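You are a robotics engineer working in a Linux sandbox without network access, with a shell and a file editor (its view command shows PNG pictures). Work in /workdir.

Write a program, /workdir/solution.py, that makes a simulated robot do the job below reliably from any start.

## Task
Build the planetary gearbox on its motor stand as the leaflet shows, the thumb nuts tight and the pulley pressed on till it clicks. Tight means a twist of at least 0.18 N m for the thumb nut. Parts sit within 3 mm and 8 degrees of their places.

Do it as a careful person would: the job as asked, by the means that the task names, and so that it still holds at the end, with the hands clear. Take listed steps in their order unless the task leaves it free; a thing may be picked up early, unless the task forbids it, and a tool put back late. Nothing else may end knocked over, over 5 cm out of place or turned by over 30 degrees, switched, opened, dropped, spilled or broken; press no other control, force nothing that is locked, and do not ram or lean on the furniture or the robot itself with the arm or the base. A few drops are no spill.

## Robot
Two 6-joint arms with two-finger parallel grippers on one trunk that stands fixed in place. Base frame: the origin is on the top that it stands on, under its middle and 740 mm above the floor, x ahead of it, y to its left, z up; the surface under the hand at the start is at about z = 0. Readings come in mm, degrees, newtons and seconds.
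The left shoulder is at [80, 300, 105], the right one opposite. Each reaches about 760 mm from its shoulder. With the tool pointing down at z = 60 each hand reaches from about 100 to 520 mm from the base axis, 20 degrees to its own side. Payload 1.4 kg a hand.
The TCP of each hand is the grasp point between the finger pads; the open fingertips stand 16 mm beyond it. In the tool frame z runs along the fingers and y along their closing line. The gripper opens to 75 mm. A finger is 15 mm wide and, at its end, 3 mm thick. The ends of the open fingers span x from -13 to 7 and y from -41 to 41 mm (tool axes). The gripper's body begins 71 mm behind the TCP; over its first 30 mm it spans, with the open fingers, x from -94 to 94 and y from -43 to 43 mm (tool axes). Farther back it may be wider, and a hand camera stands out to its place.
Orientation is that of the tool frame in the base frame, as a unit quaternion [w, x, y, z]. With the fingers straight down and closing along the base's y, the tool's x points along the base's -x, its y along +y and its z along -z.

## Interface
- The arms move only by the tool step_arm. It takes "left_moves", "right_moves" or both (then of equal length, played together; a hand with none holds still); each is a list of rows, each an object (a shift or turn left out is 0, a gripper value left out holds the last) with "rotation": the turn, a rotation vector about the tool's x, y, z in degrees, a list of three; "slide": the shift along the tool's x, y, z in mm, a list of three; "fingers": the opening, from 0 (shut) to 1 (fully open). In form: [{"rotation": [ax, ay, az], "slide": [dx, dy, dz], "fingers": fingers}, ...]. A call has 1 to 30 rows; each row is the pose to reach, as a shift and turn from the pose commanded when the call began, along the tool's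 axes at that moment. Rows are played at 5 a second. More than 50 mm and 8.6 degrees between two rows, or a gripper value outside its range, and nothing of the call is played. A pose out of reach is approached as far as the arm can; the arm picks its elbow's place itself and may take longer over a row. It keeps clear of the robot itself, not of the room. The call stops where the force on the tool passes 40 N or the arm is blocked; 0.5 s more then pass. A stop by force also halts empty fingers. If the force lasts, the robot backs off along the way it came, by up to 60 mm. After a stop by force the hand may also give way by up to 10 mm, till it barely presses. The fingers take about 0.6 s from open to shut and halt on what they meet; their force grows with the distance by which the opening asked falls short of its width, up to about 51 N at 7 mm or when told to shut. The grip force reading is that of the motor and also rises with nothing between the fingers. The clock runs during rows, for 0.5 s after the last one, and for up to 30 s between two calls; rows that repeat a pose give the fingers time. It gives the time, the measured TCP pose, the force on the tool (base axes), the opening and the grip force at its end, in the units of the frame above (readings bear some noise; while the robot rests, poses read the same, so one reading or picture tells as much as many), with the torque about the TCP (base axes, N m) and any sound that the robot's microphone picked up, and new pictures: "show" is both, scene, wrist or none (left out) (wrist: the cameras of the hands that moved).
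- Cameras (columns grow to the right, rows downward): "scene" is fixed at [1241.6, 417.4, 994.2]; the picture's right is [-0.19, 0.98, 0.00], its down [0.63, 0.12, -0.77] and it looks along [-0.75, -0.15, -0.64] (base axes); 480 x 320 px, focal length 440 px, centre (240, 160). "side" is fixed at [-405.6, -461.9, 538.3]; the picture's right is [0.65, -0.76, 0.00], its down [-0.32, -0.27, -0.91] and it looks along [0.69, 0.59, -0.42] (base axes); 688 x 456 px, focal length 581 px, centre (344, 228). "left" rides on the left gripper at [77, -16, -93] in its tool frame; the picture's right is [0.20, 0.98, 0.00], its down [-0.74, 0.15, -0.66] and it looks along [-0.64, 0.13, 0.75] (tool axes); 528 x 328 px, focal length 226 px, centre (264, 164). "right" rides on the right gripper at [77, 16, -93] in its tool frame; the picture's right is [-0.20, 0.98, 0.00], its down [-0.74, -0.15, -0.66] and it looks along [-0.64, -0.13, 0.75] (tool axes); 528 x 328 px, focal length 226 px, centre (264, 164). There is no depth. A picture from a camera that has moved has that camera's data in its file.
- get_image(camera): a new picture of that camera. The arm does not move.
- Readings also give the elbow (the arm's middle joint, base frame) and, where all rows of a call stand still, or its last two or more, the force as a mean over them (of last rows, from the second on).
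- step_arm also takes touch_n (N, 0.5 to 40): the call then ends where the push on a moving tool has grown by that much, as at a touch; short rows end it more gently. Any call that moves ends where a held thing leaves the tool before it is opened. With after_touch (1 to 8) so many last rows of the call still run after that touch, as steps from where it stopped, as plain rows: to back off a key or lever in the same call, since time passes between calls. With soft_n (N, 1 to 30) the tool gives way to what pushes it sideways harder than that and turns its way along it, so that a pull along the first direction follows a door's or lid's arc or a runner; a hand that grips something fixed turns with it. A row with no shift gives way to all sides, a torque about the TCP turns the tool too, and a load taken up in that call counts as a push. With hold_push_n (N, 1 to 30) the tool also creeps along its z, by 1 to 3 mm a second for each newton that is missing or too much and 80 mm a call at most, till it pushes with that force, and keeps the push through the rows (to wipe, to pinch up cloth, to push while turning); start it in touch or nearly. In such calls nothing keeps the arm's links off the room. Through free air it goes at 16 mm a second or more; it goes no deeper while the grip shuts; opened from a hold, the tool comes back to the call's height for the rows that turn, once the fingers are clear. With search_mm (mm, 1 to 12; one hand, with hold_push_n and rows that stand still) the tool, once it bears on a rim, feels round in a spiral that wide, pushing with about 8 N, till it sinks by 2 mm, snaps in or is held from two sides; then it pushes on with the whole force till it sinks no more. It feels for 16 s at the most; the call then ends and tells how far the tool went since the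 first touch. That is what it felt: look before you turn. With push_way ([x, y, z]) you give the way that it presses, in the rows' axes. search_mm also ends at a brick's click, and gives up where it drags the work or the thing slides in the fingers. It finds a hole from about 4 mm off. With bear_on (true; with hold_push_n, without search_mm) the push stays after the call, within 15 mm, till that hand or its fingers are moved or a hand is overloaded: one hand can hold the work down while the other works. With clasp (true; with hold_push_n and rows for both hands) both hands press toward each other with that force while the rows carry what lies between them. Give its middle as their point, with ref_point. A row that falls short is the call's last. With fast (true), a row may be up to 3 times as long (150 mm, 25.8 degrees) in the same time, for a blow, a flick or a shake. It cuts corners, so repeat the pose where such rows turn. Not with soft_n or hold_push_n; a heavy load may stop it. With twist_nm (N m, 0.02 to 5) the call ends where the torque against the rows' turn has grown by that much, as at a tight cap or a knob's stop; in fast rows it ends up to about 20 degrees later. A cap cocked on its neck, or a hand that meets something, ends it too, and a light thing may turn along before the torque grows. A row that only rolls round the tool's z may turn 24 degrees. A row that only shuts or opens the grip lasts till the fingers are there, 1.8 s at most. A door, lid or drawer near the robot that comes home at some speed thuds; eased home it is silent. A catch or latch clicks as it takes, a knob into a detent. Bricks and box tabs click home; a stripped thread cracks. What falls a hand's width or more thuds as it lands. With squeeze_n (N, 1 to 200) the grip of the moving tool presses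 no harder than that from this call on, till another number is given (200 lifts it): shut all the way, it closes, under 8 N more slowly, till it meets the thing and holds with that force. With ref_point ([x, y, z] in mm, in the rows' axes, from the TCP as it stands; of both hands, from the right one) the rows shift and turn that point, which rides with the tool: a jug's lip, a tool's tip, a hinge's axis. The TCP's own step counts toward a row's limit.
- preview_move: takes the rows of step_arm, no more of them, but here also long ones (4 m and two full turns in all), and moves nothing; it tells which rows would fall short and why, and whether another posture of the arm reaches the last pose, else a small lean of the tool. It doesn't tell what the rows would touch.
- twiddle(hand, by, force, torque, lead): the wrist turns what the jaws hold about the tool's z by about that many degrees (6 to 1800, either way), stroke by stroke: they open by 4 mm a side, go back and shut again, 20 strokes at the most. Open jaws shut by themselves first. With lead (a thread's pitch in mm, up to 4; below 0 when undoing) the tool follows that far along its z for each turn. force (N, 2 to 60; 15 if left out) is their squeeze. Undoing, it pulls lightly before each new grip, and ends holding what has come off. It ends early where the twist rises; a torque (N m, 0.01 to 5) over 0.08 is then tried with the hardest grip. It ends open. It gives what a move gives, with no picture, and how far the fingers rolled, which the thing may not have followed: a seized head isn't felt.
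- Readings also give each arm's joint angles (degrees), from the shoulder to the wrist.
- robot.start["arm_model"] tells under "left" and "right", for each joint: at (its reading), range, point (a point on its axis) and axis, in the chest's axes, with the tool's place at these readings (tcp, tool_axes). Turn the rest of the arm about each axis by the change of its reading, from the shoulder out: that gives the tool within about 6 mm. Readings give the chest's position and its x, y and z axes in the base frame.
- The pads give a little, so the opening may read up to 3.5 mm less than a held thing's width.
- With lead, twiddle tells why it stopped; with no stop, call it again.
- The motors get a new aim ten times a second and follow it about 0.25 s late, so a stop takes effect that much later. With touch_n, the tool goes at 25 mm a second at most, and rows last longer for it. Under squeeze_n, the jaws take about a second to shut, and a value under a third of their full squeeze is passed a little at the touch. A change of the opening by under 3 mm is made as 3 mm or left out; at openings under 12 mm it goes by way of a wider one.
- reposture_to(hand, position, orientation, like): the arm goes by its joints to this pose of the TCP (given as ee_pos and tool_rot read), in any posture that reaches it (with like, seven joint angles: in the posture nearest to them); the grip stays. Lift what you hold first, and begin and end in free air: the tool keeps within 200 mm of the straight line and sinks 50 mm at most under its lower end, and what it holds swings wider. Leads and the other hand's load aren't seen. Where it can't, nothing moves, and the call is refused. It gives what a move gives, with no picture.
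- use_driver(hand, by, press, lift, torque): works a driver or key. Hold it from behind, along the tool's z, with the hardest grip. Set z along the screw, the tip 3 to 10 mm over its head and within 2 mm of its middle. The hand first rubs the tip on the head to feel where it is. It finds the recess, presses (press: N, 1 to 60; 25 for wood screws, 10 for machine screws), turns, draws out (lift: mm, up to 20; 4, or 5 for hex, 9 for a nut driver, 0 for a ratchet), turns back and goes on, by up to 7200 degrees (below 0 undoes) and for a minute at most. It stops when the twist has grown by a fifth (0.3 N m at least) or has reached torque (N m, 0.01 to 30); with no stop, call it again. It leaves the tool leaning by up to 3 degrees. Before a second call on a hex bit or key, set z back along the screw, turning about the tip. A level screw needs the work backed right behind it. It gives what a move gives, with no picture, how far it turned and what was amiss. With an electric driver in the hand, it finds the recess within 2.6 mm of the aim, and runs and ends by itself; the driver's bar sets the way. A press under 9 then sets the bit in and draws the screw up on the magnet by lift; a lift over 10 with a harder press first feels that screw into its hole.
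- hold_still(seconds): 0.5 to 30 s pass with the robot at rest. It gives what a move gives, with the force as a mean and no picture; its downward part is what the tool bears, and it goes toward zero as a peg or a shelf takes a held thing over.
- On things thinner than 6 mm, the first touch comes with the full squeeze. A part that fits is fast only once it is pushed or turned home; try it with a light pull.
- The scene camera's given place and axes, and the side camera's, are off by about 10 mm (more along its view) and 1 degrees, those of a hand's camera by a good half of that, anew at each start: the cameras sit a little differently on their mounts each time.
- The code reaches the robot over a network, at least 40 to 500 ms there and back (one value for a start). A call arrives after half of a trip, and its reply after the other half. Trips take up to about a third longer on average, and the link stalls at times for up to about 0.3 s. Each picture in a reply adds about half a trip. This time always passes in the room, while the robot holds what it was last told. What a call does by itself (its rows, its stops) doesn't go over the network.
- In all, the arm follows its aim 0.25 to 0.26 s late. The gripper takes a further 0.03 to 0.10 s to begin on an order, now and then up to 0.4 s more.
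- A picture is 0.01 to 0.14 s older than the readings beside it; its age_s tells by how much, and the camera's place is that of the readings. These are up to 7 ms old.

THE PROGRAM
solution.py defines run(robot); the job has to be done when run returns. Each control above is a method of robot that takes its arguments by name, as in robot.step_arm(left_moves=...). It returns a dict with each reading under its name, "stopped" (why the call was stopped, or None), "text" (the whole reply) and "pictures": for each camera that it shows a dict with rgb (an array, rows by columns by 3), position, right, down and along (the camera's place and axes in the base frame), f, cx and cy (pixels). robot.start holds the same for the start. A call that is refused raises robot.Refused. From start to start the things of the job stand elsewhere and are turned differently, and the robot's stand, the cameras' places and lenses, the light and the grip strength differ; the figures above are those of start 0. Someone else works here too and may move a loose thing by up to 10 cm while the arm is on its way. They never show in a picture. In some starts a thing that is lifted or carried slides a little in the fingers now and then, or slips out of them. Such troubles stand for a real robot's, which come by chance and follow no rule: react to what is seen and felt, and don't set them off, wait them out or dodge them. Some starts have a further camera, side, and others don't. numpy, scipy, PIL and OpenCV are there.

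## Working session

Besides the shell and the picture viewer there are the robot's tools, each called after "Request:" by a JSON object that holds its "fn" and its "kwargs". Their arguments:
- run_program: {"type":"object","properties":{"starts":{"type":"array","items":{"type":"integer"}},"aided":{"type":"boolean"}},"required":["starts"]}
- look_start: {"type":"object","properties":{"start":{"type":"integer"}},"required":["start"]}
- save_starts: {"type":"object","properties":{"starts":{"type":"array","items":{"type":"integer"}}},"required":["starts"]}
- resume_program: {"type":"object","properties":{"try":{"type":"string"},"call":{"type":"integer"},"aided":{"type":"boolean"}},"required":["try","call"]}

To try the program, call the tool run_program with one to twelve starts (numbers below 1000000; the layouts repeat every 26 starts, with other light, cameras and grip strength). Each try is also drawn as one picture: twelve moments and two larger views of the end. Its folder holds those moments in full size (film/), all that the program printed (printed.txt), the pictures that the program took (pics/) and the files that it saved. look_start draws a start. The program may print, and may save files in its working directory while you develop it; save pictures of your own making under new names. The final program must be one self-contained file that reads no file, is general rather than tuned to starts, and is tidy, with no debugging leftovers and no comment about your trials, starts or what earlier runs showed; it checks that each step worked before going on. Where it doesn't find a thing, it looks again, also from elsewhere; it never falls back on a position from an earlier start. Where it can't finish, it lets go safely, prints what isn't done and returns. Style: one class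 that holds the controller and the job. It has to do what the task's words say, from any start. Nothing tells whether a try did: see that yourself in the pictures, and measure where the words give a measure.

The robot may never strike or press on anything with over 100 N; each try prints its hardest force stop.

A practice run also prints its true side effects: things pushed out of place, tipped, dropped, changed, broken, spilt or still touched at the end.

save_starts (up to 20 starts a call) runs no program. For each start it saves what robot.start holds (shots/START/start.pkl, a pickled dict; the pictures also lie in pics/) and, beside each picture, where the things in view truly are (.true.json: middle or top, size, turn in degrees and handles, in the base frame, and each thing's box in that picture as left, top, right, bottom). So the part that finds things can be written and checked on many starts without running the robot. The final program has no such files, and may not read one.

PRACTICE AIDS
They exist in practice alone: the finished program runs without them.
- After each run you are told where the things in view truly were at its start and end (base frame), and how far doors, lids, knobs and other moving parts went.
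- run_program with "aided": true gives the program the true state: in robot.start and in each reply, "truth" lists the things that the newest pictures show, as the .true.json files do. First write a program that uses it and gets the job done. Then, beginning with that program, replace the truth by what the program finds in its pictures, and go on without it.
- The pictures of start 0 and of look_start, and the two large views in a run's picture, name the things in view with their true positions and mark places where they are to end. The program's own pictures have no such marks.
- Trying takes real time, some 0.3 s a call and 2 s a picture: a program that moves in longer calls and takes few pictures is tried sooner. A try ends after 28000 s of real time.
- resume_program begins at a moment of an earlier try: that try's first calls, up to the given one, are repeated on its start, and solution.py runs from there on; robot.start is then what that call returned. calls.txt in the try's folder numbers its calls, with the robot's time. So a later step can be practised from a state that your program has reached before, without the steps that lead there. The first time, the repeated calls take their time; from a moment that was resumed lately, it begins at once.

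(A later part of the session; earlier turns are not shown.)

Request:
{"fn": "run_program", "kwargs": {"starts": [128,129,133,136,138,140,142,143,146,147,148,153]}}

```text
start 128: the program ran to its end; ended at 1988 s after 910 calls; force stops 0; side effects: none; picture: runs/052_start128/film.png
truly, at the start (base frame, mm): gearbox motor stand middle [412.0, 86.0, 61.0], turned -89.0 degrees; planet carrier middle [215.0, 380.0, 12.0], turned -63.0 degrees; sun gear middle [152.0, -40.0, 7.0], turned 17.0 degrees; planet gear middle [130.0, -181.0, 7.0], turned -35.0 degrees; planet gear middle [244.0, -96.0, 7.0], turned 63.0 degrees; planet gear middle [331.0, -34.0, 7.0], turned 95.0 degrees; ring gear middle [473.0, 240.0, 12.0], turned 93.0 degrees; geared carrier plate middle [212.0, 506.0, 12.0], turned -146.0 degrees; planet carrier middle [342.0, 406.0, 12.0], turned -106.0 degrees; planet gear middle [575.0, 80.0, 7.0], turned -108.0 degrees; planet gear middle [94.0, -116.0, 7.0], turned -159.0 degrees; planet gear middle [272.0, -246.0, 7.0], turned -14.0 degrees; ring gear middle [243.0, 222.0, 12.0], turned 128.0 degrees; output plate middle [470.0, 457.0, 18.0], turned 68.0 degrees; gearbox cover middle [539.0, -204.0, 7.0], turned 72.0 degrees; ball bearing middle [597.0, -6.0, 5.0], turned -21.0 degrees
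truly, at the end (base frame, mm): gearbox motor stand middle [409.0, 86.0, 61.0], turned -91.0 degrees; planet carrier middle [403.0, 79.0, 68.0], turned 148.0 degrees; sun gear middle [409.0, 75.0, 68.0], turned 148.0 degrees; planet gear middle [408.0, 45.0, 91.0], turned -1.0 degrees; planet gear middle [435.0, 90.0, 68.0], turned 177.0 degrees; ring gear middle [404.0, 73.0, 93.0], turned 29.0 degrees; geared carrier plate middle [403.0, 79.0, 87.0], turned 149.0 degrees; planet carrier middle [403.0, 79.0, 91.0], turned 149.0 degrees; planet gear middle [435.0, 90.0, 91.0], turned -30.0 degrees; planet gear middle [383.0, 91.0, 68.0], turned -149.0 degrees; planet gear middle [383.0, 91.0, 91.0], turned 178.0 degrees; ring gear middle [414.0, 72.0, 68.0], turned 148.0 degrees; output plate middle [415.0, 79.0, 116.0], turned 29.0 degrees; gearbox cover middle [414.0, 72.0, 111.0], turned 149.0 degrees; thumb nut middle [358.0, 48.0, 117.0], turned 86.0 degrees; thumb nut middle [411.0, 134.0, 117.0], turned 113.0 degrees
Step 9 (planet): the planet is not where it was seen.
Step 19 (pulley): a short straight move is out of reach.
Step 19 (pulley): the pulley cannot be seated as it is held.
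The gearbox is built.

start 129: the program ran to its end; ended at 2324 s after 920 calls; force stops 1, the hardest at 40 N; side effects: none; picture: runs/052_start129/film.png
truly, at the start (base frame, mm): gearbox motor stand middle [354.0, 77.0, 61.0], turned -89.0 degrees; planet carrier middle [216.0, 373.0, 12.0], turned -28.0 degrees; sun gear middle [249.0, -29.0, 7.0], turned -115.0 degrees; planet gear middle [463.0, 121.0, 7.0], turned -139.0 degrees; planet gear middle [146.0, -185.0, 7.0], turned -49.0 degrees; planet gear middle [204.0, 58.0, 7.0], turned 140.0 degrees; ring gear middle [440.0, 251.0, 12.0], turned -58.0 degrees; geared carrier plate middle [177.0, 575.0, 12.0], turned 175.0 degrees; planet carrier middle [496.0, 455.0, 12.0], turned 162.0 degrees; planet gear middle [296.0, -286.0, 7.0], turned -72.0 degrees; planet gear middle [382.0, -240.0, 7.0], turned -3.0 degrees; planet gear middle [512.0, -277.0, 7.0], turned -165.0 degrees; ring gear middle [203.0, 237.0, 12.0], turned -107.0 degrees; output plate middle [344.0, 430.0, 18.0], turned 22.0 degrees; gearbox cover middle [536.0, -7.0, 7.0], turned 1.0 degrees; ball bearing middle [343.0, -71.0, 5.0], turned 49.0 degrees
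truly, at the end (base frame, mm): gearbox motor stand middle [353.0, 67.0, 61.0], turned -106.0 degrees; planet carrier middle [345.0, 63.0, 68.0], turned 134.0 degrees; sun gear middle [350.0, 57.0, 68.0], turned -108.0 degrees; planet gear middle [379.0, 64.0, 68.0], turned -73.0 degrees; planet gear middle [329.0, 79.0, 91.0], turned -76.0 degrees; planet gear middle [329.0, 79.0, 68.0], turned -133.0 degrees; ring gear middle [352.0, 63.0, 68.0], turned -105.0 degrees; geared carrier plate middle [345.0, 63.0, 87.0], turned 133.0 degrees; planet carrier middle [357.0, 59.0, 91.0], turned 14.0 degrees; planet gear middle [342.0, 29.0, 68.0], turned -15.0 degrees; planet gear middle [342.0, 29.0, 91.0], turned -15.0 degrees; planet gear middle [379.0, 64.0, 91.0], turned -165.0 degrees; ring gear middle [352.0, 64.0, 93.0], turned -106.0 degrees; output plate middle [347.0, 50.0, 116.0], turned -106.0 degrees; gearbox cover middle [344.0, 56.0, 111.0], turned 14.0 degrees; ball bearing middle [350.0, 57.0, 114.0], turned 52.0 degrees
Step 14 (cover): the cover is not where it was seen.
Step 15 (nut): the nut is not where it was seen.
Step 15 (nut): the right arm was held up: stopped in row 3 (right hand): the force on the tool passed its limit at 40 N (the readings are from after the stop); the commanded pose is now the measured one.
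Step 17 (nut): the nut is not where it was seen.
Step 18 (bearing): the right arm was held up: stopped in row 6 (right hand): the held thing left the tool; the commanded pose is now the measured one.
The gearbox is built.

start 133: the program ran to its end; ended at 1711 s after 800 calls; force stops 0; side effects: none; picture: runs/052_start133/film.png
truly, at the start (base frame, mm): gearbox motor stand middle [202.0, -173.0, 61.0], turned -38.0 degrees; planet carrier middle [543.0, -396.0, 12.0], turned -35.0 degrees; sun gear middle [343.0, 16.0, 7.0], turned 12.0 degrees; planet gear middle [222.0, -73.0, 7.0], turned 23.0 degrees; planet gear middle [406.0, -134.0, 7.0], turned -60.0 degrees; planet gear middle [-30.0, 224.0, 7.0], turned 73.0 degrees; ring gear middle [322.0, -388.0, 12.0], turned 130.0 degrees; geared carrier plate middle [641.0, -348.0, 12.0], turned -4.0 degrees; planet carrier middle [595.0, -489.0, 12.0], turned -162.0 degrees; planet gear middle [-88.0, -72.0, 7.0], turned 138.0 degrees; planet gear middle [-9.0, 116.0, 7.0], turned -2.0 degrees; planet gear middle [262.0, -11.0, 7.0], turned 95.0 degrees; ring gear middle [478.0, -213.0, 12.0], turned 142.0 degrees; output plate middle [429.0, -485.0, 18.0], turned 167.0 degrees; gearbox cover middle [99.0, -119.0, 7.0], turned -138.0 degrees; ball bearing middle [226.0, 204.0, 5.0], turned 165.0 degrees
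truly, at the end (base frame, mm): gearbox motor stand middle [196.0, -177.0, 61.0], turned -46.0 degrees; planet carrier middle [205.0, -177.0, 68.0], turned 72.0 degrees; planet gear middle [212.0, -156.0, 68.0], turned 75.0 degrees; planet gear middle [223.0, -206.0, 68.0], turned -73.0 degrees; planet gear middle [223.0, -207.0, 91.0], turned 165.0 degrees; ring gear middle [210.0, -183.0, 68.0], turned -166.0 degrees; geared carrier plate middle [205.0, -177.0, 87.0], turned 72.0 degrees; planet carrier middle [208.0, -190.0, 91.0], turned -47.0 degrees; planet gear middle [173.0, -192.0, 91.0], turned -77.0 degrees; planet gear middle [212.0, -156.0, 91.0], turned 72.0 degrees; ring gear middle [209.0, -183.0, 93.0], turned -167.0 degrees; output plate middle [195.0, -187.0, 116.0], turned -167.0 degrees; gearbox cover middle [209.0, -183.0, 111.0], turned -166.0 degrees; ball bearing middle [202.0, -185.0, 114.0], turned 132.0 degrees; thumb nut middle [163.0, -143.0, 117.0], turned 43.0 degrees; thumb nut middle [187.0, -240.0, 117.0], turned -50.0 degrees
Step 8 (carrier): the carrier is not where it was seen.
Step 9 (planet): the planet is not where it was seen.
The gearbox is built.

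start 136: the program ran to its end; ended at 1718 s after 786 calls; force stops 1, the hardest at 40 N; side effects: none; picture: runs/052_start136/film.png
truly, at the start (base frame, mm): gearbox motor stand middle [305.0, 167.0, 61.0], turned -40.0 degrees; planet carrier middle [727.0, 402.0, 12.0], turned 87.0 degrees; sun gear middle [170.0, -72.0, 7.0], turned 46.0 degrees; planet gear middle [79.0, -117.0, 7.0], turned -6.0 degrees; planet gear middle [-5.0, 213.0, 7.0], turned -37.0 degrees; planet gear middle [156.0, 88.0, 7.0], turned -30.0 degrees; ring gear middle [603.0, 216.0, 12.0], turned 38.0 degrees; geared carrier plate middle [353.0, 321.0, 12.0], turned 147.0 degrees; planet carrier middle [551.0, 556.0, 12.0], turned 78.0 degrees; planet gear middle [389.0, 90.0, 7.0], turned -118.0 degrees; planet gear middle [127.0, -15.0, 7.0], turned -42.0 degrees; planet gear middle [220.0, 234.0, 7.0], turned -74.0 degrees; ring gear middle [453.0, 262.0, 12.0], turned -134.0 degrees; output plate middle [475.0, 456.0, 18.0], turned 52.0 degrees; gearbox cover middle [317.0, -112.0, 7.0], turned 17.0 degrees; ball bearing middle [190.0, -300.0, 5.0], turned -103.0 degrees
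truly, at the end (base frame, mm): gearbox motor stand middle [303.0, 166.0, 61.0], turned -42.0 degrees; planet carrier middle [312.0, 167.0, 91.0], turned 79.0 degrees; sun gear middle [311.0, 159.0, 68.0], turned 82.0 degrees; planet gear middle [317.0, 190.0, 91.0], turned 75.0 degrees; planet gear middle [282.0, 151.0, 91.0], turned 166.0 degrees; planet gear middle [333.0, 139.0, 68.0], turned -76.0 degrees; ring gear middle [310.0, 153.0, 93.0], turned 77.0 degrees; geared carrier plate middle [312.0, 167.0, 87.0], turned 79.0 degrees; planet carrier middle [316.0, 154.0, 68.0], turned -41.0 degrees; planet gear middle [317.0, 188.0, 68.0], turned -165.0 degrees; planet gear middle [333.0, 140.0, 91.0], turned -12.0 degrees; planet gear middle [282.0, 150.0, 68.0], turned 76.0 degrees; ring gear middle [317.0, 161.0, 68.0], turned -162.0 degrees; output plate middle [316.0, 155.0, 116.0], turned -41.0 degrees; gearbox cover middle [310.0, 154.0, 111.0], turned 78.0 degrees; ball bearing middle [311.0, 161.0, 114.0], turned 81.0 degrees
The gearbox is built.

start 138: the program ran to its end; ended at 1793 s after 798 calls; force stops 0; side effects: none; picture: runs/052_start138/film.png
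truly, at the start (base frame, mm): gearbox motor stand middle [226.0, -12.0, 61.0], turned -19.0 degrees; planet carrier middle [550.0, -21.0, 12.0], turned 6.0 degrees; sun gear middle [30.0, 163.0, 7.0], turned 150.0 degrees; planet gear middle [-30.0, -293.0, 7.0], turned -41.0 degrees; planet gear middle [235.0, -137.0, 7.0], turned -82.0 degrees; planet gear middle [-92.0, -36.0, 7.0], turned -86.0 degrees; ring gear middle [398.0, -140.0, 12.0], turned 170.0 degrees; geared carrier plate middle [386.0, 175.0, 12.0], turned 44.0 degrees; planet carrier middle [651.0, -20.0, 12.0], turned -145.0 degrees; planet gear middle [140.0, 146.0, 7.0], turned 10.0 degrees; planet gear middle [-167.0, -20.0, 7.0], turned -83.0 degrees; planet gear middle [-266.0, -114.0, 7.0], turned 76.0 degrees; ring gear middle [391.0, 17.0, 12.0], turned -180.0 degrees; output plate middle [546.0, 196.0, 18.0], turned 126.0 degrees; gearbox cover middle [-32.0, -151.0, 7.0], turned -160.0 degrees; ball bearing middle [92.0, -120.0, 5.0], turned -148.0 degrees
truly, at the end (base frame, mm): gearbox motor stand middle [222.0, -3.0, 61.0], turned -24.0 degrees; planet carrier middle [231.0, 0.0, 68.0], turned 96.0 degrees; sun gear middle [232.0, -7.0, 68.0], turned 157.0 degrees; planet gear middle [208.0, -25.0, 91.0], turned 35.0 degrees; planet gear middle [208.0, -25.0, 68.0], turned -25.0 degrees; planet gear middle [229.0, 23.0, 91.0], turned -175.0 degrees; ring gear middle [237.0, -3.0, 93.0], turned -144.0 degrees; geared carrier plate middle [239.0, -11.0, 87.0], turned -24.0 degrees; planet carrier middle [226.0, -12.0, 91.0], turned -144.0 degrees; planet gear middle [229.0, 22.0, 68.0], turned -25.0 degrees; planet gear middle [259.0, -19.0, 68.0], turned 95.0 degrees; planet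 gear middle [259.0, -19.0, 91.0], turned -174.0 degrees; ring gear middle [237.0, -3.0, 68.0], turned -144.0 degrees; output plate middle [226.0, -12.0, 116.0], turned -144.0 degrees; gearbox cover middle [238.0, -3.0, 111.0], turned -144.0 degrees; ball bearing middle [232.0, -7.0, 114.0], turned -149.0 degrees
Step 11 (planet): the planet was out of reach.
Step 11 (planet): the planet was out of reach.
Step 11 (planet): the planet was out of reach.
The gearbox is built.

start 140: the program ran to its end; ended at 1815 s after 838 calls; force stops 0; side effects: none; picture: runs/052_start140/film.png
truly, at the start (base frame, mm): gearbox motor stand middle [374.0, 117.0, 61.0], turned -85.0 degrees; planet carrier middle [378.0, 426.0, 12.0], turned -95.0 degrees; sun gear middle [413.0, -256.0, 7.0], turned 69.0 degrees; planet gear middle [256.0, 123.0, 7.0], turned 1.0 degrees; planet gear middle [266.0, -132.0, 7.0], turned -1.0 degrees; planet gear middle [348.0, -279.0, 7.0], turned 63.0 degrees; ring gear middle [397.0, 289.0, 12.0], turned -111.0 degrees; geared carrier plate middle [270.0, 625.0, 12.0], turned 90.0 degrees; planet carrier middle [428.0, 541.0, 12.0], turned -58.0 degrees; planet gear middle [173.0, -10.0, 7.0], turned 95.0 degrees; planet gear middle [122.0, 140.0, 7.0], turned -161.0 degrees; planet gear middle [266.0, 25.0, 7.0], turned -160.0 degrees; ring gear middle [205.0, 351.0, 12.0], turned 120.0 degrees; output plate middle [268.0, 489.0, 18.0], turned 87.0 degrees; gearbox cover middle [480.0, -93.0, 7.0], turned 87.0 degrees; ball bearing middle [349.0, -144.0, 5.0], turned 156.0 degrees
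truly, at the end (base frame, mm): gearbox motor stand middle [353.0, 117.0, 61.0], turned -89.0 degrees; planet carrier middle [354.0, 99.0, 68.0], turned -88.0 degrees; sun gear middle [353.0, 107.0, 68.0], turned 157.0 degrees; planet gear middle [379.0, 123.0, 68.0], turned 57.0 degrees; planet gear middle [379.0, 122.0, 91.0], turned 61.0 degrees; planet gear middle [327.0, 121.0, 91.0], turned -151.0 degrees; ring gear middle [353.0, 113.0, 93.0], turned -89.0 degrees; geared carrier plate middle [360.0, 111.0, 87.0], turned 32.0 degrees; planet carrier middle [353.0, 99.0, 91.0], turned -89.0 degrees; planet gear middle [354.0, 77.0, 91.0], turned 90.0 degrees; planet gear middle [354.0, 76.0, 68.0], turned 177.0 degrees; ring gear middle [359.0, 104.0, 68.0], turned 151.0 degrees; output plate middle [359.0, 111.0, 116.0], turned 30.0 degrees; gearbox cover middle [359.0, 104.0, 111.0], turned 151.0 degrees; ball bearing middle [353.0, 107.0, 114.0], turned -176.0 degrees; thumb nut middle [404.0, 79.0, 117.0], turned -153.0 degrees
The gearbox is built.

start 142: the program ran to its end; ended at 1676 s after 832 calls; force stops 0; side effects: none; picture: runs/052_start142/film.png
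truly, at the start (base frame, mm): gearbox motor stand middle [323.0, 227.0, 61.0], turned 172.0 degrees; planet carrier middle [370.0, 748.0, 12.0], turned -161.0 degrees; sun gear middle [528.0, 56.0, 7.0], turned 91.0 degrees; planet gear middle [380.0, -67.0, 7.0], turned 76.0 degrees; planet gear middle [170.0, -183.0, 7.0], turned -50.0 degrees; planet gear middle [515.0, -149.0, 7.0], turned 168.0 degrees; ring gear middle [432.0, 438.0, 12.0], turned 89.0 degrees; geared carrier plate middle [137.0, 580.0, 12.0], turned -113.0 degrees; planet carrier middle [437.0, 608.0, 12.0], turned 119.0 degrees; planet gear middle [538.0, 124.0, 7.0], turned 70.0 degrees; planet gear middle [303.0, 96.0, 7.0], turned -21.0 degrees; planet gear middle [230.0, 56.0, 7.0], turned 3.0 degrees; ring gear middle [237.0, 422.0, 12.0], turned -172.0 degrees; output plate middle [289.0, 576.0, 18.0], turned 105.0 degrees; gearbox cover middle [416.0, 58.0, 7.0], turned -72.0 degrees; ball bearing middle [200.0, -40.0, 5.0], turned -66.0 degrees
truly, at the end (base frame, mm): gearbox motor stand middle [309.0, 225.0, 61.0], turned 161.0 degrees; planet carrier middle [305.0, 234.0, 91.0], turned 41.0 degrees; sun gear middle [299.0, 228.0, 68.0], turned 104.0 degrees; planet gear middle [271.0, 237.0, 68.0], turned 10.0 degrees; planet gear middle [305.0, 199.0, 91.0], turned -108.0 degrees; planet gear middle [321.0, 248.0, 91.0], turned -170.0 degrees; ring gear middle [294.0, 224.0, 68.0], turned 41.0 degrees; geared carrier plate middle [292.0, 231.0, 87.0], turned 162.0 degrees; planet carrier middle [305.0, 233.0, 68.0], turned 42.0 degrees; planet gear middle [271.0, 238.0, 91.0], turned 132.0 degrees; planet gear middle [305.0, 199.0, 68.0], turned -80.0 degrees; planet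 gear middle [322.0, 249.0, 68.0], turned 131.0 degrees; ring gear middle [295.0, 224.0, 93.0], turned 41.0 degrees; output plate middle [305.0, 234.0, 116.0], turned 41.0 degrees; gearbox cover middle [298.0, 235.0, 111.0], turned -79.0 degrees; ball bearing middle [299.0, 229.0, 114.0], turned -59.0 degrees
Step 9 (planet): the planet is not where it was seen.
Step 9 (planet): the hand does not settle over the planet.
The gearbox is built.

start 143: the program ran to its end; ended at 1815 s after 847 calls; force stops 0; side effects: none; picture: runs/052_start143/film.png
truly, at the start (base frame, mm): gearbox motor stand middle [314.0, 146.0, 61.0], turned -66.0 degrees; planet carrier middle [567.0, 312.0, 12.0], turned -118.0 degrees; sun gear middle [229.0, -87.0, 7.0], turned 152.0 degrees; planet gear middle [216.0, 235.0, 7.0], turned 87.0 degrees; planet gear middle [129.0, -19.0, 7.0], turned -37.0 degrees; planet gear middle [192.0, 7.0, 7.0], turned 32.0 degrees; ring gear middle [509.0, 196.0, 12.0], turned -130.0 degrees; geared carrier plate middle [436.0, 487.0, 12.0], turned -63.0 degrees; planet carrier middle [684.0, 365.0, 12.0], turned 94.0 degrees; planet gear middle [114.0, -150.0, 7.0], turned -174.0 degrees; planet gear middle [49.0, 110.0, 7.0], turned -129.0 degrees; planet gear middle [-52.0, -179.0, 7.0], turned -91.0 degrees; ring gear middle [278.0, 364.0, 12.0], turned -162.0 degrees; output plate middle [599.0, 445.0, 18.0], turned 24.0 degrees; gearbox cover middle [378.0, -93.0, 7.0], turned 45.0 degrees; ball bearing middle [171.0, -326.0, 5.0], turned 30.0 degrees
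truly, at the end (base frame, mm): gearbox motor stand middle [311.0, 146.0, 61.0], turned -65.0 degrees; planet carrier middle [308.0, 137.0, 68.0], turned 174.0 degrees; sun gear middle [316.0, 136.0, 68.0], turned -126.0 degrees; planet gear middle [328.0, 108.0, 68.0], turned -4.0 degrees; planet gear middle [333.0, 160.0, 91.0], turned -4.0 degrees; planet gear middle [333.0, 160.0, 68.0], turned -7.0 degrees; ring gear middle [322.0, 136.0, 93.0], turned 175.0 degrees; geared carrier plate middle [308.0, 137.0, 87.0], turned 174.0 degrees; planet carrier middle [308.0, 136.0, 91.0], turned 174.0 degrees; planet gear middle [285.0, 139.0, 91.0], turned 173.0 degrees; planet gear middle [286.0, 139.0, 68.0], turned 55.0 degrees; planet gear middle [328.0, 108.0, 91.0], turned -154.0 degrees; ring gear middle [322.0, 136.0, 68.0], turned 174.0 degrees; output plate middle [318.0, 128.0, 116.0], turned -66.0 degrees; gearbox cover middle [313.0, 142.0, 111.0], turned -65.0 degrees; ball bearing middle [315.0, 135.0, 114.0], turned 175.0 degrees
Step 11 (planet): the planet cannot be seated as it is held.
Step 11 (planet): the planet cannot be seated as it is held.
The gearbox is built.

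start 146: the program ran to its end; ended at 1896 s after 899 calls; force stops 0; side effects: none; picture: runs/052_start146/film.png
truly, at the start (base frame, mm): gearbox motor stand middle [431.0, 133.0, 61.0], turned 160.0 degrees; planet carrier middle [454.0, 421.0, 12.0], turned 120.0 degrees; sun gear middle [324.0, -253.0, 7.0], turned 168.0 degrees; planet gear middle [347.0, -130.0, 7.0], turned -102.0 degrees; planet gear middle [516.0, -277.0, 7.0], turned 42.0 degrees; planet gear middle [123.0, -203.0, 7.0], turned -24.0 degrees; ring gear middle [431.0, 291.0, 12.0], turned -90.0 degrees; geared carrier plate middle [239.0, 422.0, 12.0], turned -60.0 degrees; planet carrier middle [354.0, 493.0, 12.0], turned -86.0 degrees; planet gear middle [505.0, -37.0, 7.0], turned 7.0 degrees; planet gear middle [250.0, -101.0, 7.0], turned 90.0 degrees; planet gear middle [261.0, 6.0, 7.0], turned 103.0 degrees; ring gear middle [206.0, 221.0, 12.0], turned 173.0 degrees; output plate middle [124.0, 410.0, 18.0], turned -82.0 degrees; gearbox cover middle [554.0, -154.0, 7.0], turned -178.0 degrees; ball bearing middle [348.0, 0.0, 5.0], turned 132.0 degrees
truly, at the end (base frame, mm): gearbox motor stand middle [423.0, 132.0, 61.0], turned 151.0 degrees; planet carrier middle [414.0, 130.0, 91.0], turned -89.0 degrees; sun gear middle [414.0, 137.0, 68.0], turned -27.0 degrees; planet gear middle [388.0, 152.0, 68.0], turned -91.0 degrees; planet gear middle [440.0, 153.0, 91.0], turned -92.0 degrees; planet gear middle [387.0, 152.0, 91.0], turned 63.0 degrees; ring gear middle [414.0, 143.0, 93.0], turned -89.0 degrees; geared carrier plate middle [421.0, 142.0, 87.0], turned 31.0 degrees; planet carrier middle [408.0, 141.0, 68.0], turned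 151.0 degrees; planet gear middle [415.0, 108.0, 91.0], turned -28.0 degrees; planet gear middle [440.0, 153.0, 68.0], turned -150.0 degrees; planet gear middle [415.0, 108.0, 68.0], turned 60.0 degrees; ring gear middle [420.0, 134.0, 68.0], turned 151.0 degrees; output plate middle [407.0, 141.0, 116.0], turned 152.0 degrees; gearbox cover middle [414.0, 144.0, 111.0], turned -89.0 degrees; ball bearing middle [414.0, 137.0, 114.0], turned 158.0 degrees
The gearbox is built.

start 147: the program ran to its end; ended at 1560 s after 803 calls; force stops 0; side effects: none; picture: runs/052_start147/film.png
truly, at the start (base frame, mm): gearbox motor stand middle [217.0, 284.0, 61.0], turned -1.0 degrees; planet carrier middle [207.0, 690.0, 12.0], turned -112.0 degrees; sun gear middle [189.0, 10.0, 7.0], turned -168.0 degrees; planet gear middle [86.0, -18.0, 7.0], turned -36.0 degrees; planet gear middle [270.0, 49.0, 7.0], turned -38.0 degrees; planet gear middle [149.0, -224.0, 7.0], turned 20.0 degrees; ring gear middle [416.0, 438.0, 12.0], turned 173.0 degrees; geared carrier plate middle [71.0, 573.0, 12.0], turned 76.0 degrees; planet carrier middle [330.0, 604.0, 12.0], turned 124.0 degrees; planet gear middle [346.0, 223.0, 7.0], turned -19.0 degrees; planet gear middle [218.0, 174.0, 7.0], turned 24.0 degrees; planet gear middle [156.0, 76.0, 7.0], turned 98.0 degrees; ring gear middle [209.0, 446.0, 12.0], turned -115.0 degrees; output plate middle [102.0, 708.0, 18.0], turned -147.0 degrees; gearbox cover middle [405.0, 68.0, 7.0], turned -87.0 degrees; ball bearing middle [466.0, 223.0, 5.0], turned 79.0 degrees
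truly, at the end (base frame, mm): gearbox motor stand middle [215.0, 283.0, 61.0], turned -6.0 degrees; planet carrier middle [221.0, 275.0, 91.0], turned -125.0 degrees; sun gear middle [225.0, 282.0, 68.0], turned 116.0 degrees; planet gear middle [208.0, 257.0, 91.0], turned 25.0 degrees; planet gear middle [207.0, 257.0, 68.0], turned 83.0 degrees; planet gear middle [212.0, 309.0, 91.0], turned -8.0 degrees; ring gear middle [219.0, 282.0, 93.0], turned -6.0 degrees; geared carrier plate middle [232.0, 281.0, 87.0], turned -6.0 degrees; planet carrier middle [222.0, 288.0, 68.0], turned 114.0 degrees; planet gear middle [212.0, 309.0, 68.0], turned -98.0 degrees; planet gear middle [254.0, 278.0, 68.0], turned 81.0 degrees; planet gear middle [255.0, 278.0, 91.0], turned 114.0 degrees; ring gear middle [229.0, 287.0, 68.0], turned -127.0 degrees; output plate middle [221.0, 275.0, 116.0], turned -125.0 degrees; gearbox cover middle [229.0, 286.0, 111.0], turned -126.0 degrees; ball bearing middle [225.0, 282.0, 114.0], turned 91.0 degrees
Step 17 (nut): the nut is not where it was seen.
The gearbox is built.

start 148: the program ran to its end; ended at 1684 s after 821 calls; force stops 0; side effects: none; picture: runs/052_start148/film.png
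truly, at the start (base frame, mm): gearbox motor stand middle [392.0, 111.0, 61.0], turned -89.0 degrees; planet carrier middle [327.0, 350.0, 12.0], turned -86.0 degrees; sun gear middle [488.0, -241.0, 7.0], turned 165.0 degrees; planet gear middle [238.0, 112.0, 7.0], turned -41.0 degrees; planet gear middle [163.0, 83.0, 7.0], turned 142.0 degrees; planet gear middle [612.0, -201.0, 7.0], turned 66.0 degrees; ring gear middle [455.0, 279.0, 12.0], turned -2.0 degrees; geared carrier plate middle [241.0, 452.0, 12.0], turned 48.0 degrees; planet carrier middle [463.0, 413.0, 12.0], turned 135.0 degrees; planet gear middle [325.0, -261.0, 7.0], turned 77.0 degrees; planet gear middle [551.0, -158.0, 7.0], turned -27.0 degrees; planet gear middle [471.0, -369.0, 7.0], turned -87.0 degrees; ring gear middle [216.0, 230.0, 12.0], turned 178.0 degrees; output plate middle [403.0, 555.0, 18.0], turned -159.0 degrees; gearbox cover middle [504.0, -47.0, 7.0], turned 17.0 degrees; ball bearing middle [326.0, -70.0, 5.0], turned 155.0 degrees
truly, at the end (base frame, mm): gearbox motor stand middle [390.0, 112.0, 61.0], turned -92.0 degrees; planet carrier middle [390.0, 95.0, 68.0], turned -93.0 degrees; sun gear middle [390.0, 102.0, 68.0], turned -151.0 degrees; planet gear middle [417.0, 116.0, 68.0], turned -36.0 degrees; planet gear middle [365.0, 118.0, 68.0], turned 177.0 degrees; planet gear middle [365.0, 118.0, 91.0], turned 86.0 degrees; ring gear middle [384.0, 100.0, 93.0], turned 27.0 degrees; geared carrier plate middle [397.0, 106.0, 87.0], turned 27.0 degrees; planet carrier middle [397.0, 105.0, 91.0], turned 27.0 degrees; planet gear middle [388.0, 73.0, 68.0], turned 146.0 degrees; planet gear middle [417.0, 116.0, 91.0], turned 88.0 degrees; planet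 gear middle [388.0, 72.0, 91.0], turned -33.0 degrees; ring gear middle [395.0, 98.0, 68.0], turned 147.0 degrees; output plate middle [390.0, 94.0, 116.0], turned -93.0 degrees; gearbox cover middle [384.0, 99.0, 111.0], turned 28.0 degrees; ball bearing middle [390.0, 102.0, 114.0], turned 164.0 degrees
Step 9 (planet): the planet is not where it was seen.
Step 14 (cover): the cover cannot be lined up.
The gearbox is built.

start 153: the program ran to its end; ended at 1918 s after 895 calls; force stops 0; side effects: none; picture: runs/052_start153/film.png
truly, at the start (base frame, mm): gearbox motor stand middle [362.0, 30.0, 61.0], turned -28.0 degrees; planet carrier middle [671.0, 55.0, 12.0], turned -79.0 degrees; sun gear middle [-32.0, -100.0, 7.0], turned -176.0 degrees; planet gear middle [314.0, -119.0, 7.0], turned -166.0 degrees; planet gear middle [297.0, -182.0, 7.0], turned -171.0 degrees; planet gear middle [211.0, 103.0, 7.0], turned 89.0 degrees; ring gear middle [528.0, -73.0, 12.0], turned -180.0 degrees; geared carrier plate middle [639.0, 273.0, 12.0], turned 169.0 degrees; planet carrier middle [756.0, -46.0, 12.0], turned 96.0 degrees; planet gear middle [149.0, 187.0, 7.0], turned 67.0 degrees; planet gear middle [184.0, 17.0, 7.0], turned 175.0 degrees; planet gear middle [251.0, 221.0, 7.0], turned -21.0 degrees; ring gear middle [541.0, 67.0, 12.0], turned -180.0 degrees; output plate middle [384.0, 195.0, 18.0], turned 151.0 degrees; gearbox cover middle [192.0, -83.0, 7.0], turned -178.0 degrees; ball bearing middle [-97.0, -8.0, 5.0], turned -51.0 degrees
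truly, at the end (base frame, mm): gearbox motor stand middle [359.0, 28.0, 61.0], turned -34.0 degrees; planet carrier middle [374.0, 18.0, 68.0], turned -33.0 degrees; sun gear middle [367.0, 22.0, 68.0], turned 90.0 degrees; planet gear middle [340.0, 9.0, 91.0], turned -154.0 degrees; planet gear middle [392.0, 5.0, 91.0], turned -96.0 degrees; planet gear middle [369.0, 52.0, 68.0], turned 21.0 degrees; ring gear middle [373.0, 26.0, 68.0], turned -154.0 degrees; geared carrier plate middle [367.0, 30.0, 87.0], turned 87.0 degrees; planet carrier middle [367.0, 29.0, 91.0], turned 87.0 degrees; planet gear middle [369.0, 52.0, 91.0], turned -5.0 degrees; planet gear middle [341.0, 9.0, 68.0], turned 113.0 degrees; planet gear middle [392.0, 6.0, 68.0], turned 25.0 degrees; ring gear middle [373.0, 25.0, 93.0], turned -154.0 degrees; output plate middle [360.0, 18.0, 116.0], turned -153.0 degrees; gearbox cover middle [366.0, 16.0, 111.0], turned 86.0 degrees; ball bearing middle [366.0, 22.0, 114.0], turned -35.0 degrees
Step 8 (carrier): the carrier was out of reach.
Step 13 (output plate): the left arm was held up: stopped in row 9 (left hand): the held thing left the tool; the commanded pose is now the measured one.
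The gearbox is built.
```

```bash
cd /workdir && md5sum solution.py && wc -l solution.py && ls && ls runs | tail -30
```

```text
131c75e06d039e207e77ba80ff05d10b  solution.py
2173 solution.py
__pycache__
dev
layouts.py
pics
runs
shots
solution.py
src
src_032
src_036
src_037a
src_039
src_040
src_042
src_045
src_049
src_052
start0
view
046_start121
046_start122
046_start123
046_start124
046_start125
046_start126
046_start127
048_start122
049_start104
049_start105
049_start107
049_start112
049_start117
049_start121
050_start0
050_start3
051_start0
051_start1
052_start128
052_start129
052_start133
052_start136
052_start138
052_start140
052_start142
052_start143
052_start146
052_start147
052_start148
052_start153
```

```bash
cd /workdir && ls runs/052_start128 runs/052_start128/film && ls runs/052_start128/pics | tail -8 && cat runs/052_start128/printed.txt | tail -30
```

```text
runs/052_start128:
calls.txt
film
film.png
pics
printed.txt
solution.py

runs/052_start128/film:
00_0s.png
01_56s.png
02_125s.png
03_186s.png
04_300s.png
05_470s.png
06_728s.png
07_950s.png
08_1172s.png
09_1376s.png
10_1696s.png
11_1988s.png
960_left.json
960_left.png
962_left.json
962_left.png
968_left.json
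968_left.png
972_left.json
972_left.png
Step 9 (planet): the planet is not where it was seen.
Step 19 (pulley): a short straight move is out of reach.
Step 19 (pulley): the pulley cannot be seated as it is held.
The gearbox is built.
```

```bash
cd /workdir && for d in runs/052_start*; do echo "== $d"; cat $d/printed.txt; tail -1 $d/calls.txt | cut -c1-200; done
```

```text
== runs/052_start128
Step 9 (planet): the planet is not where it was seen.
Step 19 (pulley): a short straight move is out of reach.
Step 19 (pulley): the pulley cannot be seated as it is held.
The gearbox is built.
910 1988.3 s step_arm
== runs/052_start129
Step 14 (cover): the cover is not where it was seen.
Step 15 (nut): the nut is not where it was seen.
Step 15 (nut): the right arm was held up: stopped in row 3 (right hand): the force on the tool passed its limit at 40 N (the readings are from after the stop); the commanded pose is now the measured one.
Step 17 (nut): the nut is not where it was seen.
Step 18 (bearing): the right arm was held up: stopped in row 6 (right hand): the held thing left the tool; the commanded pose is now the measured one.
The gearbox is built.
920 2323.8 s step_arm
== runs/052_start133
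Step 8 (carrier): the carrier is not where it was seen.
Step 9 (planet): the planet is not where it was seen.
The gearbox is built.
800 1710.6 s step_arm
== runs/052_start136
The gearbox is built.
786 1718.4 s step_arm
== runs/052_start138
Step 11 (planet): the planet was out of reach.
Step 11 (planet): the planet was out of reach.
Step 11 (planet): the planet was out of reach.
The gearbox is built.
798 1792.6 s step_arm
== runs/052_start140
The gearbox is built.
838 1814.7 s step_arm
== runs/052_start142
Step 9 (planet): the planet is not where it was seen.
Step 9 (planet): the hand does not settle over the planet.
The gearbox is built.
832 1675.8 s step_arm
== runs/052_start143
Step 11 (planet): the planet cannot be seated as it is held.
Step 11 (planet): the planet cannot be seated as it is held.
The gearbox is built.
847 1815.0 s step_arm
== runs/052_start146
The gearbox is built.
899 1895.7 s step_arm
== runs/052_start147
Step 17 (nut): the nut is not where it was seen.
The gearbox is built.
803 1559.7 s step_arm
== runs/052_start148
Step 9 (planet): the planet is not where it was seen.
Step 14 (cover): the cover cannot be lined up.
The gearbox is built.
821 1684.1 s step_arm
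== runs/052_start153
Step 8 (carrier): the carrier was out of reach.
Step 13 (output plate): the left arm was held up: stopped in row 9 (left hand): the held thing left the tool; the commanded pose is now the measured one.
The gearbox is built.
895 1917.6 s step_arm
```

View /workdir/runs/052_start128/film.png

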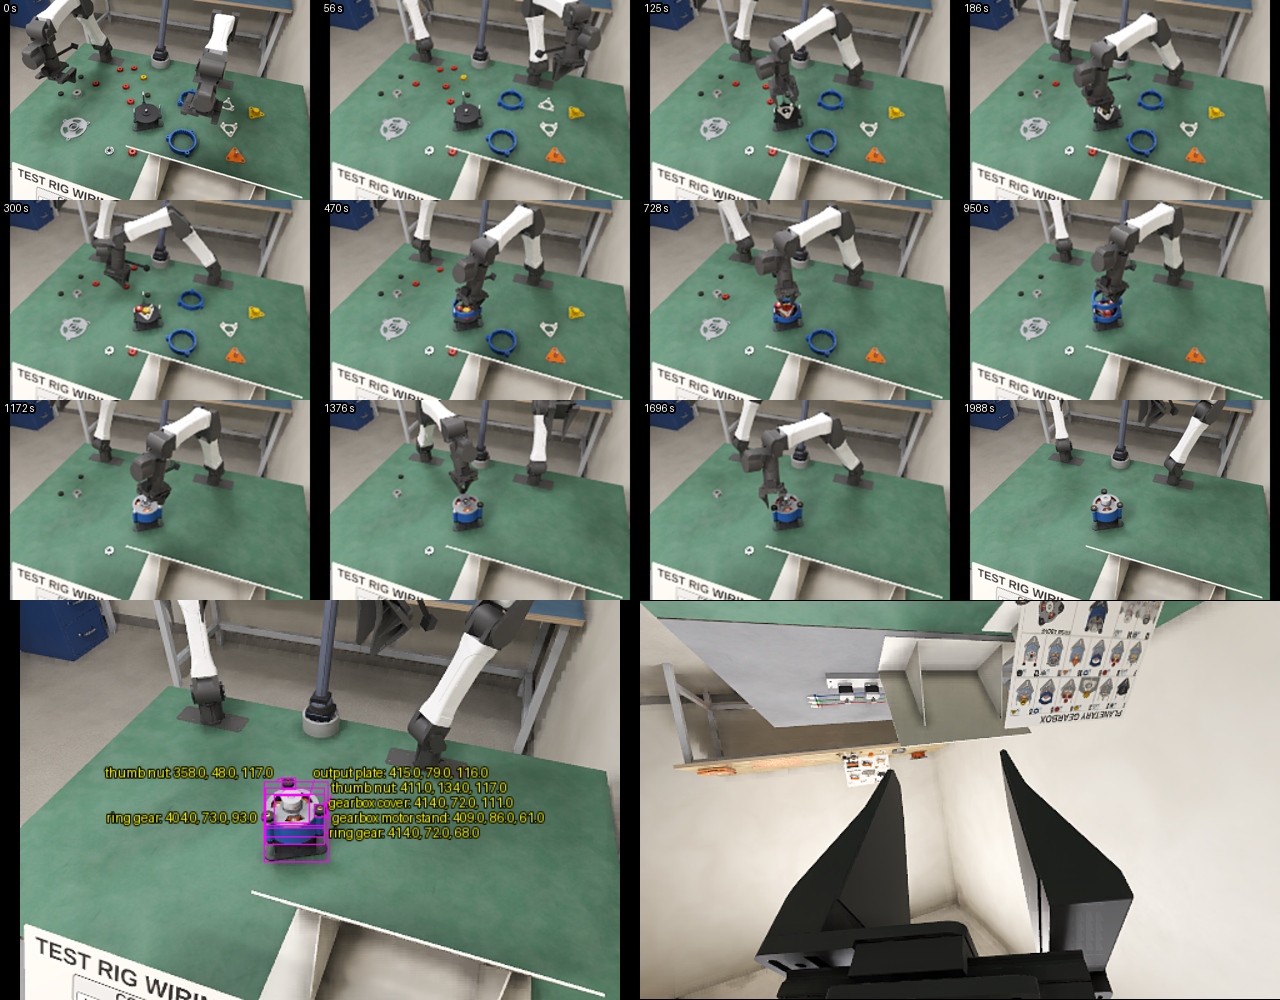

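```bash
cd /workdir && python3 -c "
from PIL import Image
import glob
for f in sorted(glob.glob('runs/052_start*/film.png'))[:3]: print(f, Image.open(f).size)
for f in sorted(glob.glob('runs/052_start128/film/*'))[-2:]: print(f, Image.open(f).size)
"; grep -n "def " solution.py | head -200
```

```text
runs/052_start128/film.png (1280, 1000)
runs/052_start129/film.png (1280, 1000)
runs/052_start133/film.png (1280, 1000)
runs/052_start128/film/10_1696s.png (640, 400)
runs/052_start128/film/11_1988s.png (640, 400)
22:def length(v):
26:def unit(v):
30:def wrap(angle, period):
34:def cross_matrix(v):
38:def pose(step):
48:def place(x=0., y=0., z=0., yaw=0.):
53:def axes_pose(axes, origin):
63:def gap(A, B):
70:def apply(T, points):
74:def adjoint(T):
79:def yaw_of(T):
83:def tilt_of(T):
87:def spread(*sigmas):
92:def polar(radius, angle):
118:def circle(radius, at=(0, 0), n=36):
122:def threefold(outline):
126:def triangle(reach, corner):
130:def lugged_disc():
135:def loft(rings, hole=False, blind=False, creased=True, weight=1.):
140:def prism(outline, *heights, **options):
144:def post(radius, at, foot, top, chamfer, n=24, **options):
149:def teeth(count, root, tip, widths, foot, top, turn=0., weight=0.6):
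150:    def section(z, narrowing, slope):
160:def gear(foot, top):
164:def holed_plate():
168:def stud_holes(top):
172:def across(width, height, turns, at=(0, 0), cost=0.):
177:def catalogue():
236:def edge_model(lofts, step=1.5):
259:def build_shape(kind, entry):
276:    def core(voxels, size=3):
295:def standing(shape, T):
300:def tipped(shape, least):
322:def hidden(shape, points, eye):
371:def finger_rings(opening):
378:def finger_spheres(opening):
390:def leant(tilt):
395:def fingers_fit(shape, T, width, opening):
408:def holds_of(shape):
427:def within_row_limits(start, poses, pace):
438:def chain(arm, q):
450:def hand_hull(arm, q, opening):
457:def from_upright(arm, q):
462:def arm_hull(arm, q):
471:def from_rod(points, a, b, radius):
477:def joint_twists(arm, links, about):
484:def solve_joints(arm, goals, q, low, high, firmness=200., rounds=25):
508:def make_view(picture):
520:def colour_labels(view, mat):
538:def project(view, points):
542:def in_sight(view, points):
551:def outline_mask(view, groups, grow=0):
560:def unhidden(view, T, points, blockers):
569:def contour(shape, T, every=1):
577:def edge_pixels(view, T, points, ways):
584:def doubled(normals):
588:def shift_scores(view, pixels, normals, weights, reach):
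602:def fit_edges(view, T, points, ways, weights, prior, prior_info, widths):
635:def finger_edges(opening, eye):
643:def find_mount(shots, told):
645:    def outline(view, opening, T):
669:def mask_hand(view, mount, opening):
676:def mask_spheres(view, centres, radii):
699:def cell_of(points):
707:    def __init__(self, robot):
722:    def make_arm(self, side, start):
741:    def add_node(self, T, parent, sigmas, **more):
750:    def reset(self, node, variances):
754:    def loosen(self, node, *sigmas):
757:    def links(self, arm, q):
760:    def tool(self, arm, q):
764:    def joints(self, arm, goals, q, margin=0.5, **options):
771:    def where(self, node):
776:    def twists(self, node):
787:    def relation(self, frame, node):
792:    def absorb(self, frame, node, measured, info, force=0.):
812:    def anchor(self, node, parent, turn=0.):
820:    def assume(self, frame, node, T, *sigmas):
823:    def add_part(self, shape, T, parent=None, sigmas=(150, 150, 0.05, 0.05, 0.05, 10)):
829:    def forget(self, part):
834:    def loose(self, kind=None):
839:    def picture(self, arm):
844:    def look(self, arm, view=None):
866:    def blockers(self, view, part, T):
868:        def cone(shape, pose_):
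878:    def match(self, view, part):
899:        def edges(A):
934:    def accept(self, view, part, fit):
950:        def evidence(share):
961:    def mistaken(self, view, part, fit):
971:    def track(self, view, part):
987:    def follow(self, view, part, enough, node, poses, sigmas):
1004:    def follow_jolts(self, view):
1016:    def blobs(self, view, seen):
1038:    def discover(self, view, seen):
1068:    def trial_part(self, view, shape, spot, doubt):
1078:    def admit(self, view, shape, spot, fit, seen):
1102:    def refind_stand(self, view, spot, turn):
1113:    def chart(self, view):
1138:    def read_pose(reply, side):
1142:    def set_reading(self, arm, read, near):
1156:    def note(self, reply):
1162:    def aimed(self, arm):
1166:    def play(self, arm, path, opening=None, **options):
1185:    def play_all(self, arm, path, opening, **options):
1189:    def fingers(self, arm, opening, **options):
1192:    def jiggle(self, arm, q):
1198:    def glide(self, arm, goal, speed=3., calm=12, mend=5., opening=None, strict=True):
1222:    def pushing(self, arm, point):
1227:    def raise_by(self, arm, height, speed=4.):
1230:    def get_clear(self, arm):
1240:    def arm_spheres(self, arm, q):
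1249:    def other(self, arm):
1252:    def fixed_spheres(self, arm, berth=0., alone=False):
1265:    def leeway(self, arm, qs, opening, alone):
1274:    def room(self, arm, qs, opening, skip=None, alone=False):
1307:    def first_guess(self, arm, goals):
1315:    def rate(self, arm, goals, lifts, opening, skip=None, least=0.3):
1334:    def way_points(self, arm, q):
1346:    def steps_between(self, arm, a, b, shift, turn):
1353:    def route(self, arm, start, goal, opening):
1382:    def travel(self, arm, goal, opening=None):
1394:    def go(self, arm, goal, near=None, opening=None, **options):
1405:    def make_way(self, arm, goal):
1420:    def wake(self):
1439:    def lookouts():
1445:    def look_elsewhere(self, wanted_scale, near=None):
1472:    def expect_tipped(self, kind):
1477:    def look_for(self, name, found, near=None):
1489:    def survey(self):
1499:    def weigh_seat(self, seat):
1513:    def plan_grip(self, part, seat, arms, at=None):
1529:    def confirm(self, arm, part, seat):
1539:    def draw_nearer(self, part, seat):
1566:    def approach(self, plan, seat):
1596:    def shut_on(self, plan):
1610:    def grasp(self, plan):
1625:    def slipped(arm):
1628:    def watch(self, arm):
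1634:    def let_go(self, arm, parent):
1646:    def free_spots(self, part):
1658:    def stances(part):
1664:    def plan_rest(self, arm, seat):
1685:    def set_aside(self, arm, seat):
1696:    def lay_flat(self, part):
1700:    def fetch(self, seat):
1723:    def misfit(self, part, seat):
1727:    def over(self, arm, seat, lift):
1731:    def bring(self, arm, seat):
1747:    def line_up(self, arm, seat):
1760:    def wriggle(self, arm, seat, centre, radius, twist):
1773:    def work_loose(self, arm, seat, wanted):
1784:    def sink(self, arm, seat, height):
1801:    def press(self, arm, goal):
1814:    def carrier_turn(self, carrier):
1818:    def set_gears(self, arm, seat):
1833:    def reset_gears(self):
1850:    def check_gears(self, arm, seat):
1863:    def insert(self, arm, seat):
1893:    def push_home(self, seat):
1919:    def plan_strokes(self, seat):
1936:    def round_nut(self, plan, angles):
1941:    def stroke(self, plan, end):
1951:    def check_stroke(self, plan):
1960:    def spin(self, plan, degrees, squeeze):
1977:    def run_down(self, plan):
1984:    def tighten(self, plan):
2007:    def screw(self, seat):
2023:    def turn_gearbox(self, angle):
2039:    def make_room(self, seat):
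2048:    def square_up(self):
2059:    def make_seat(kind, parent, T, entry):
2066:    def next_seat(self):
2073:    def install(self, seat):
2095:    def trace_fall(self, arm, seat):
2113:    def recover(self, seat, regrip):
2127:    def attempt(self, name, action):
2135:    def persist(self, name, action, attempts):
2143:    def next_step(self):
2152:    def withdraw(self):
2160:    def run(self):
2172:def run(robot):
```

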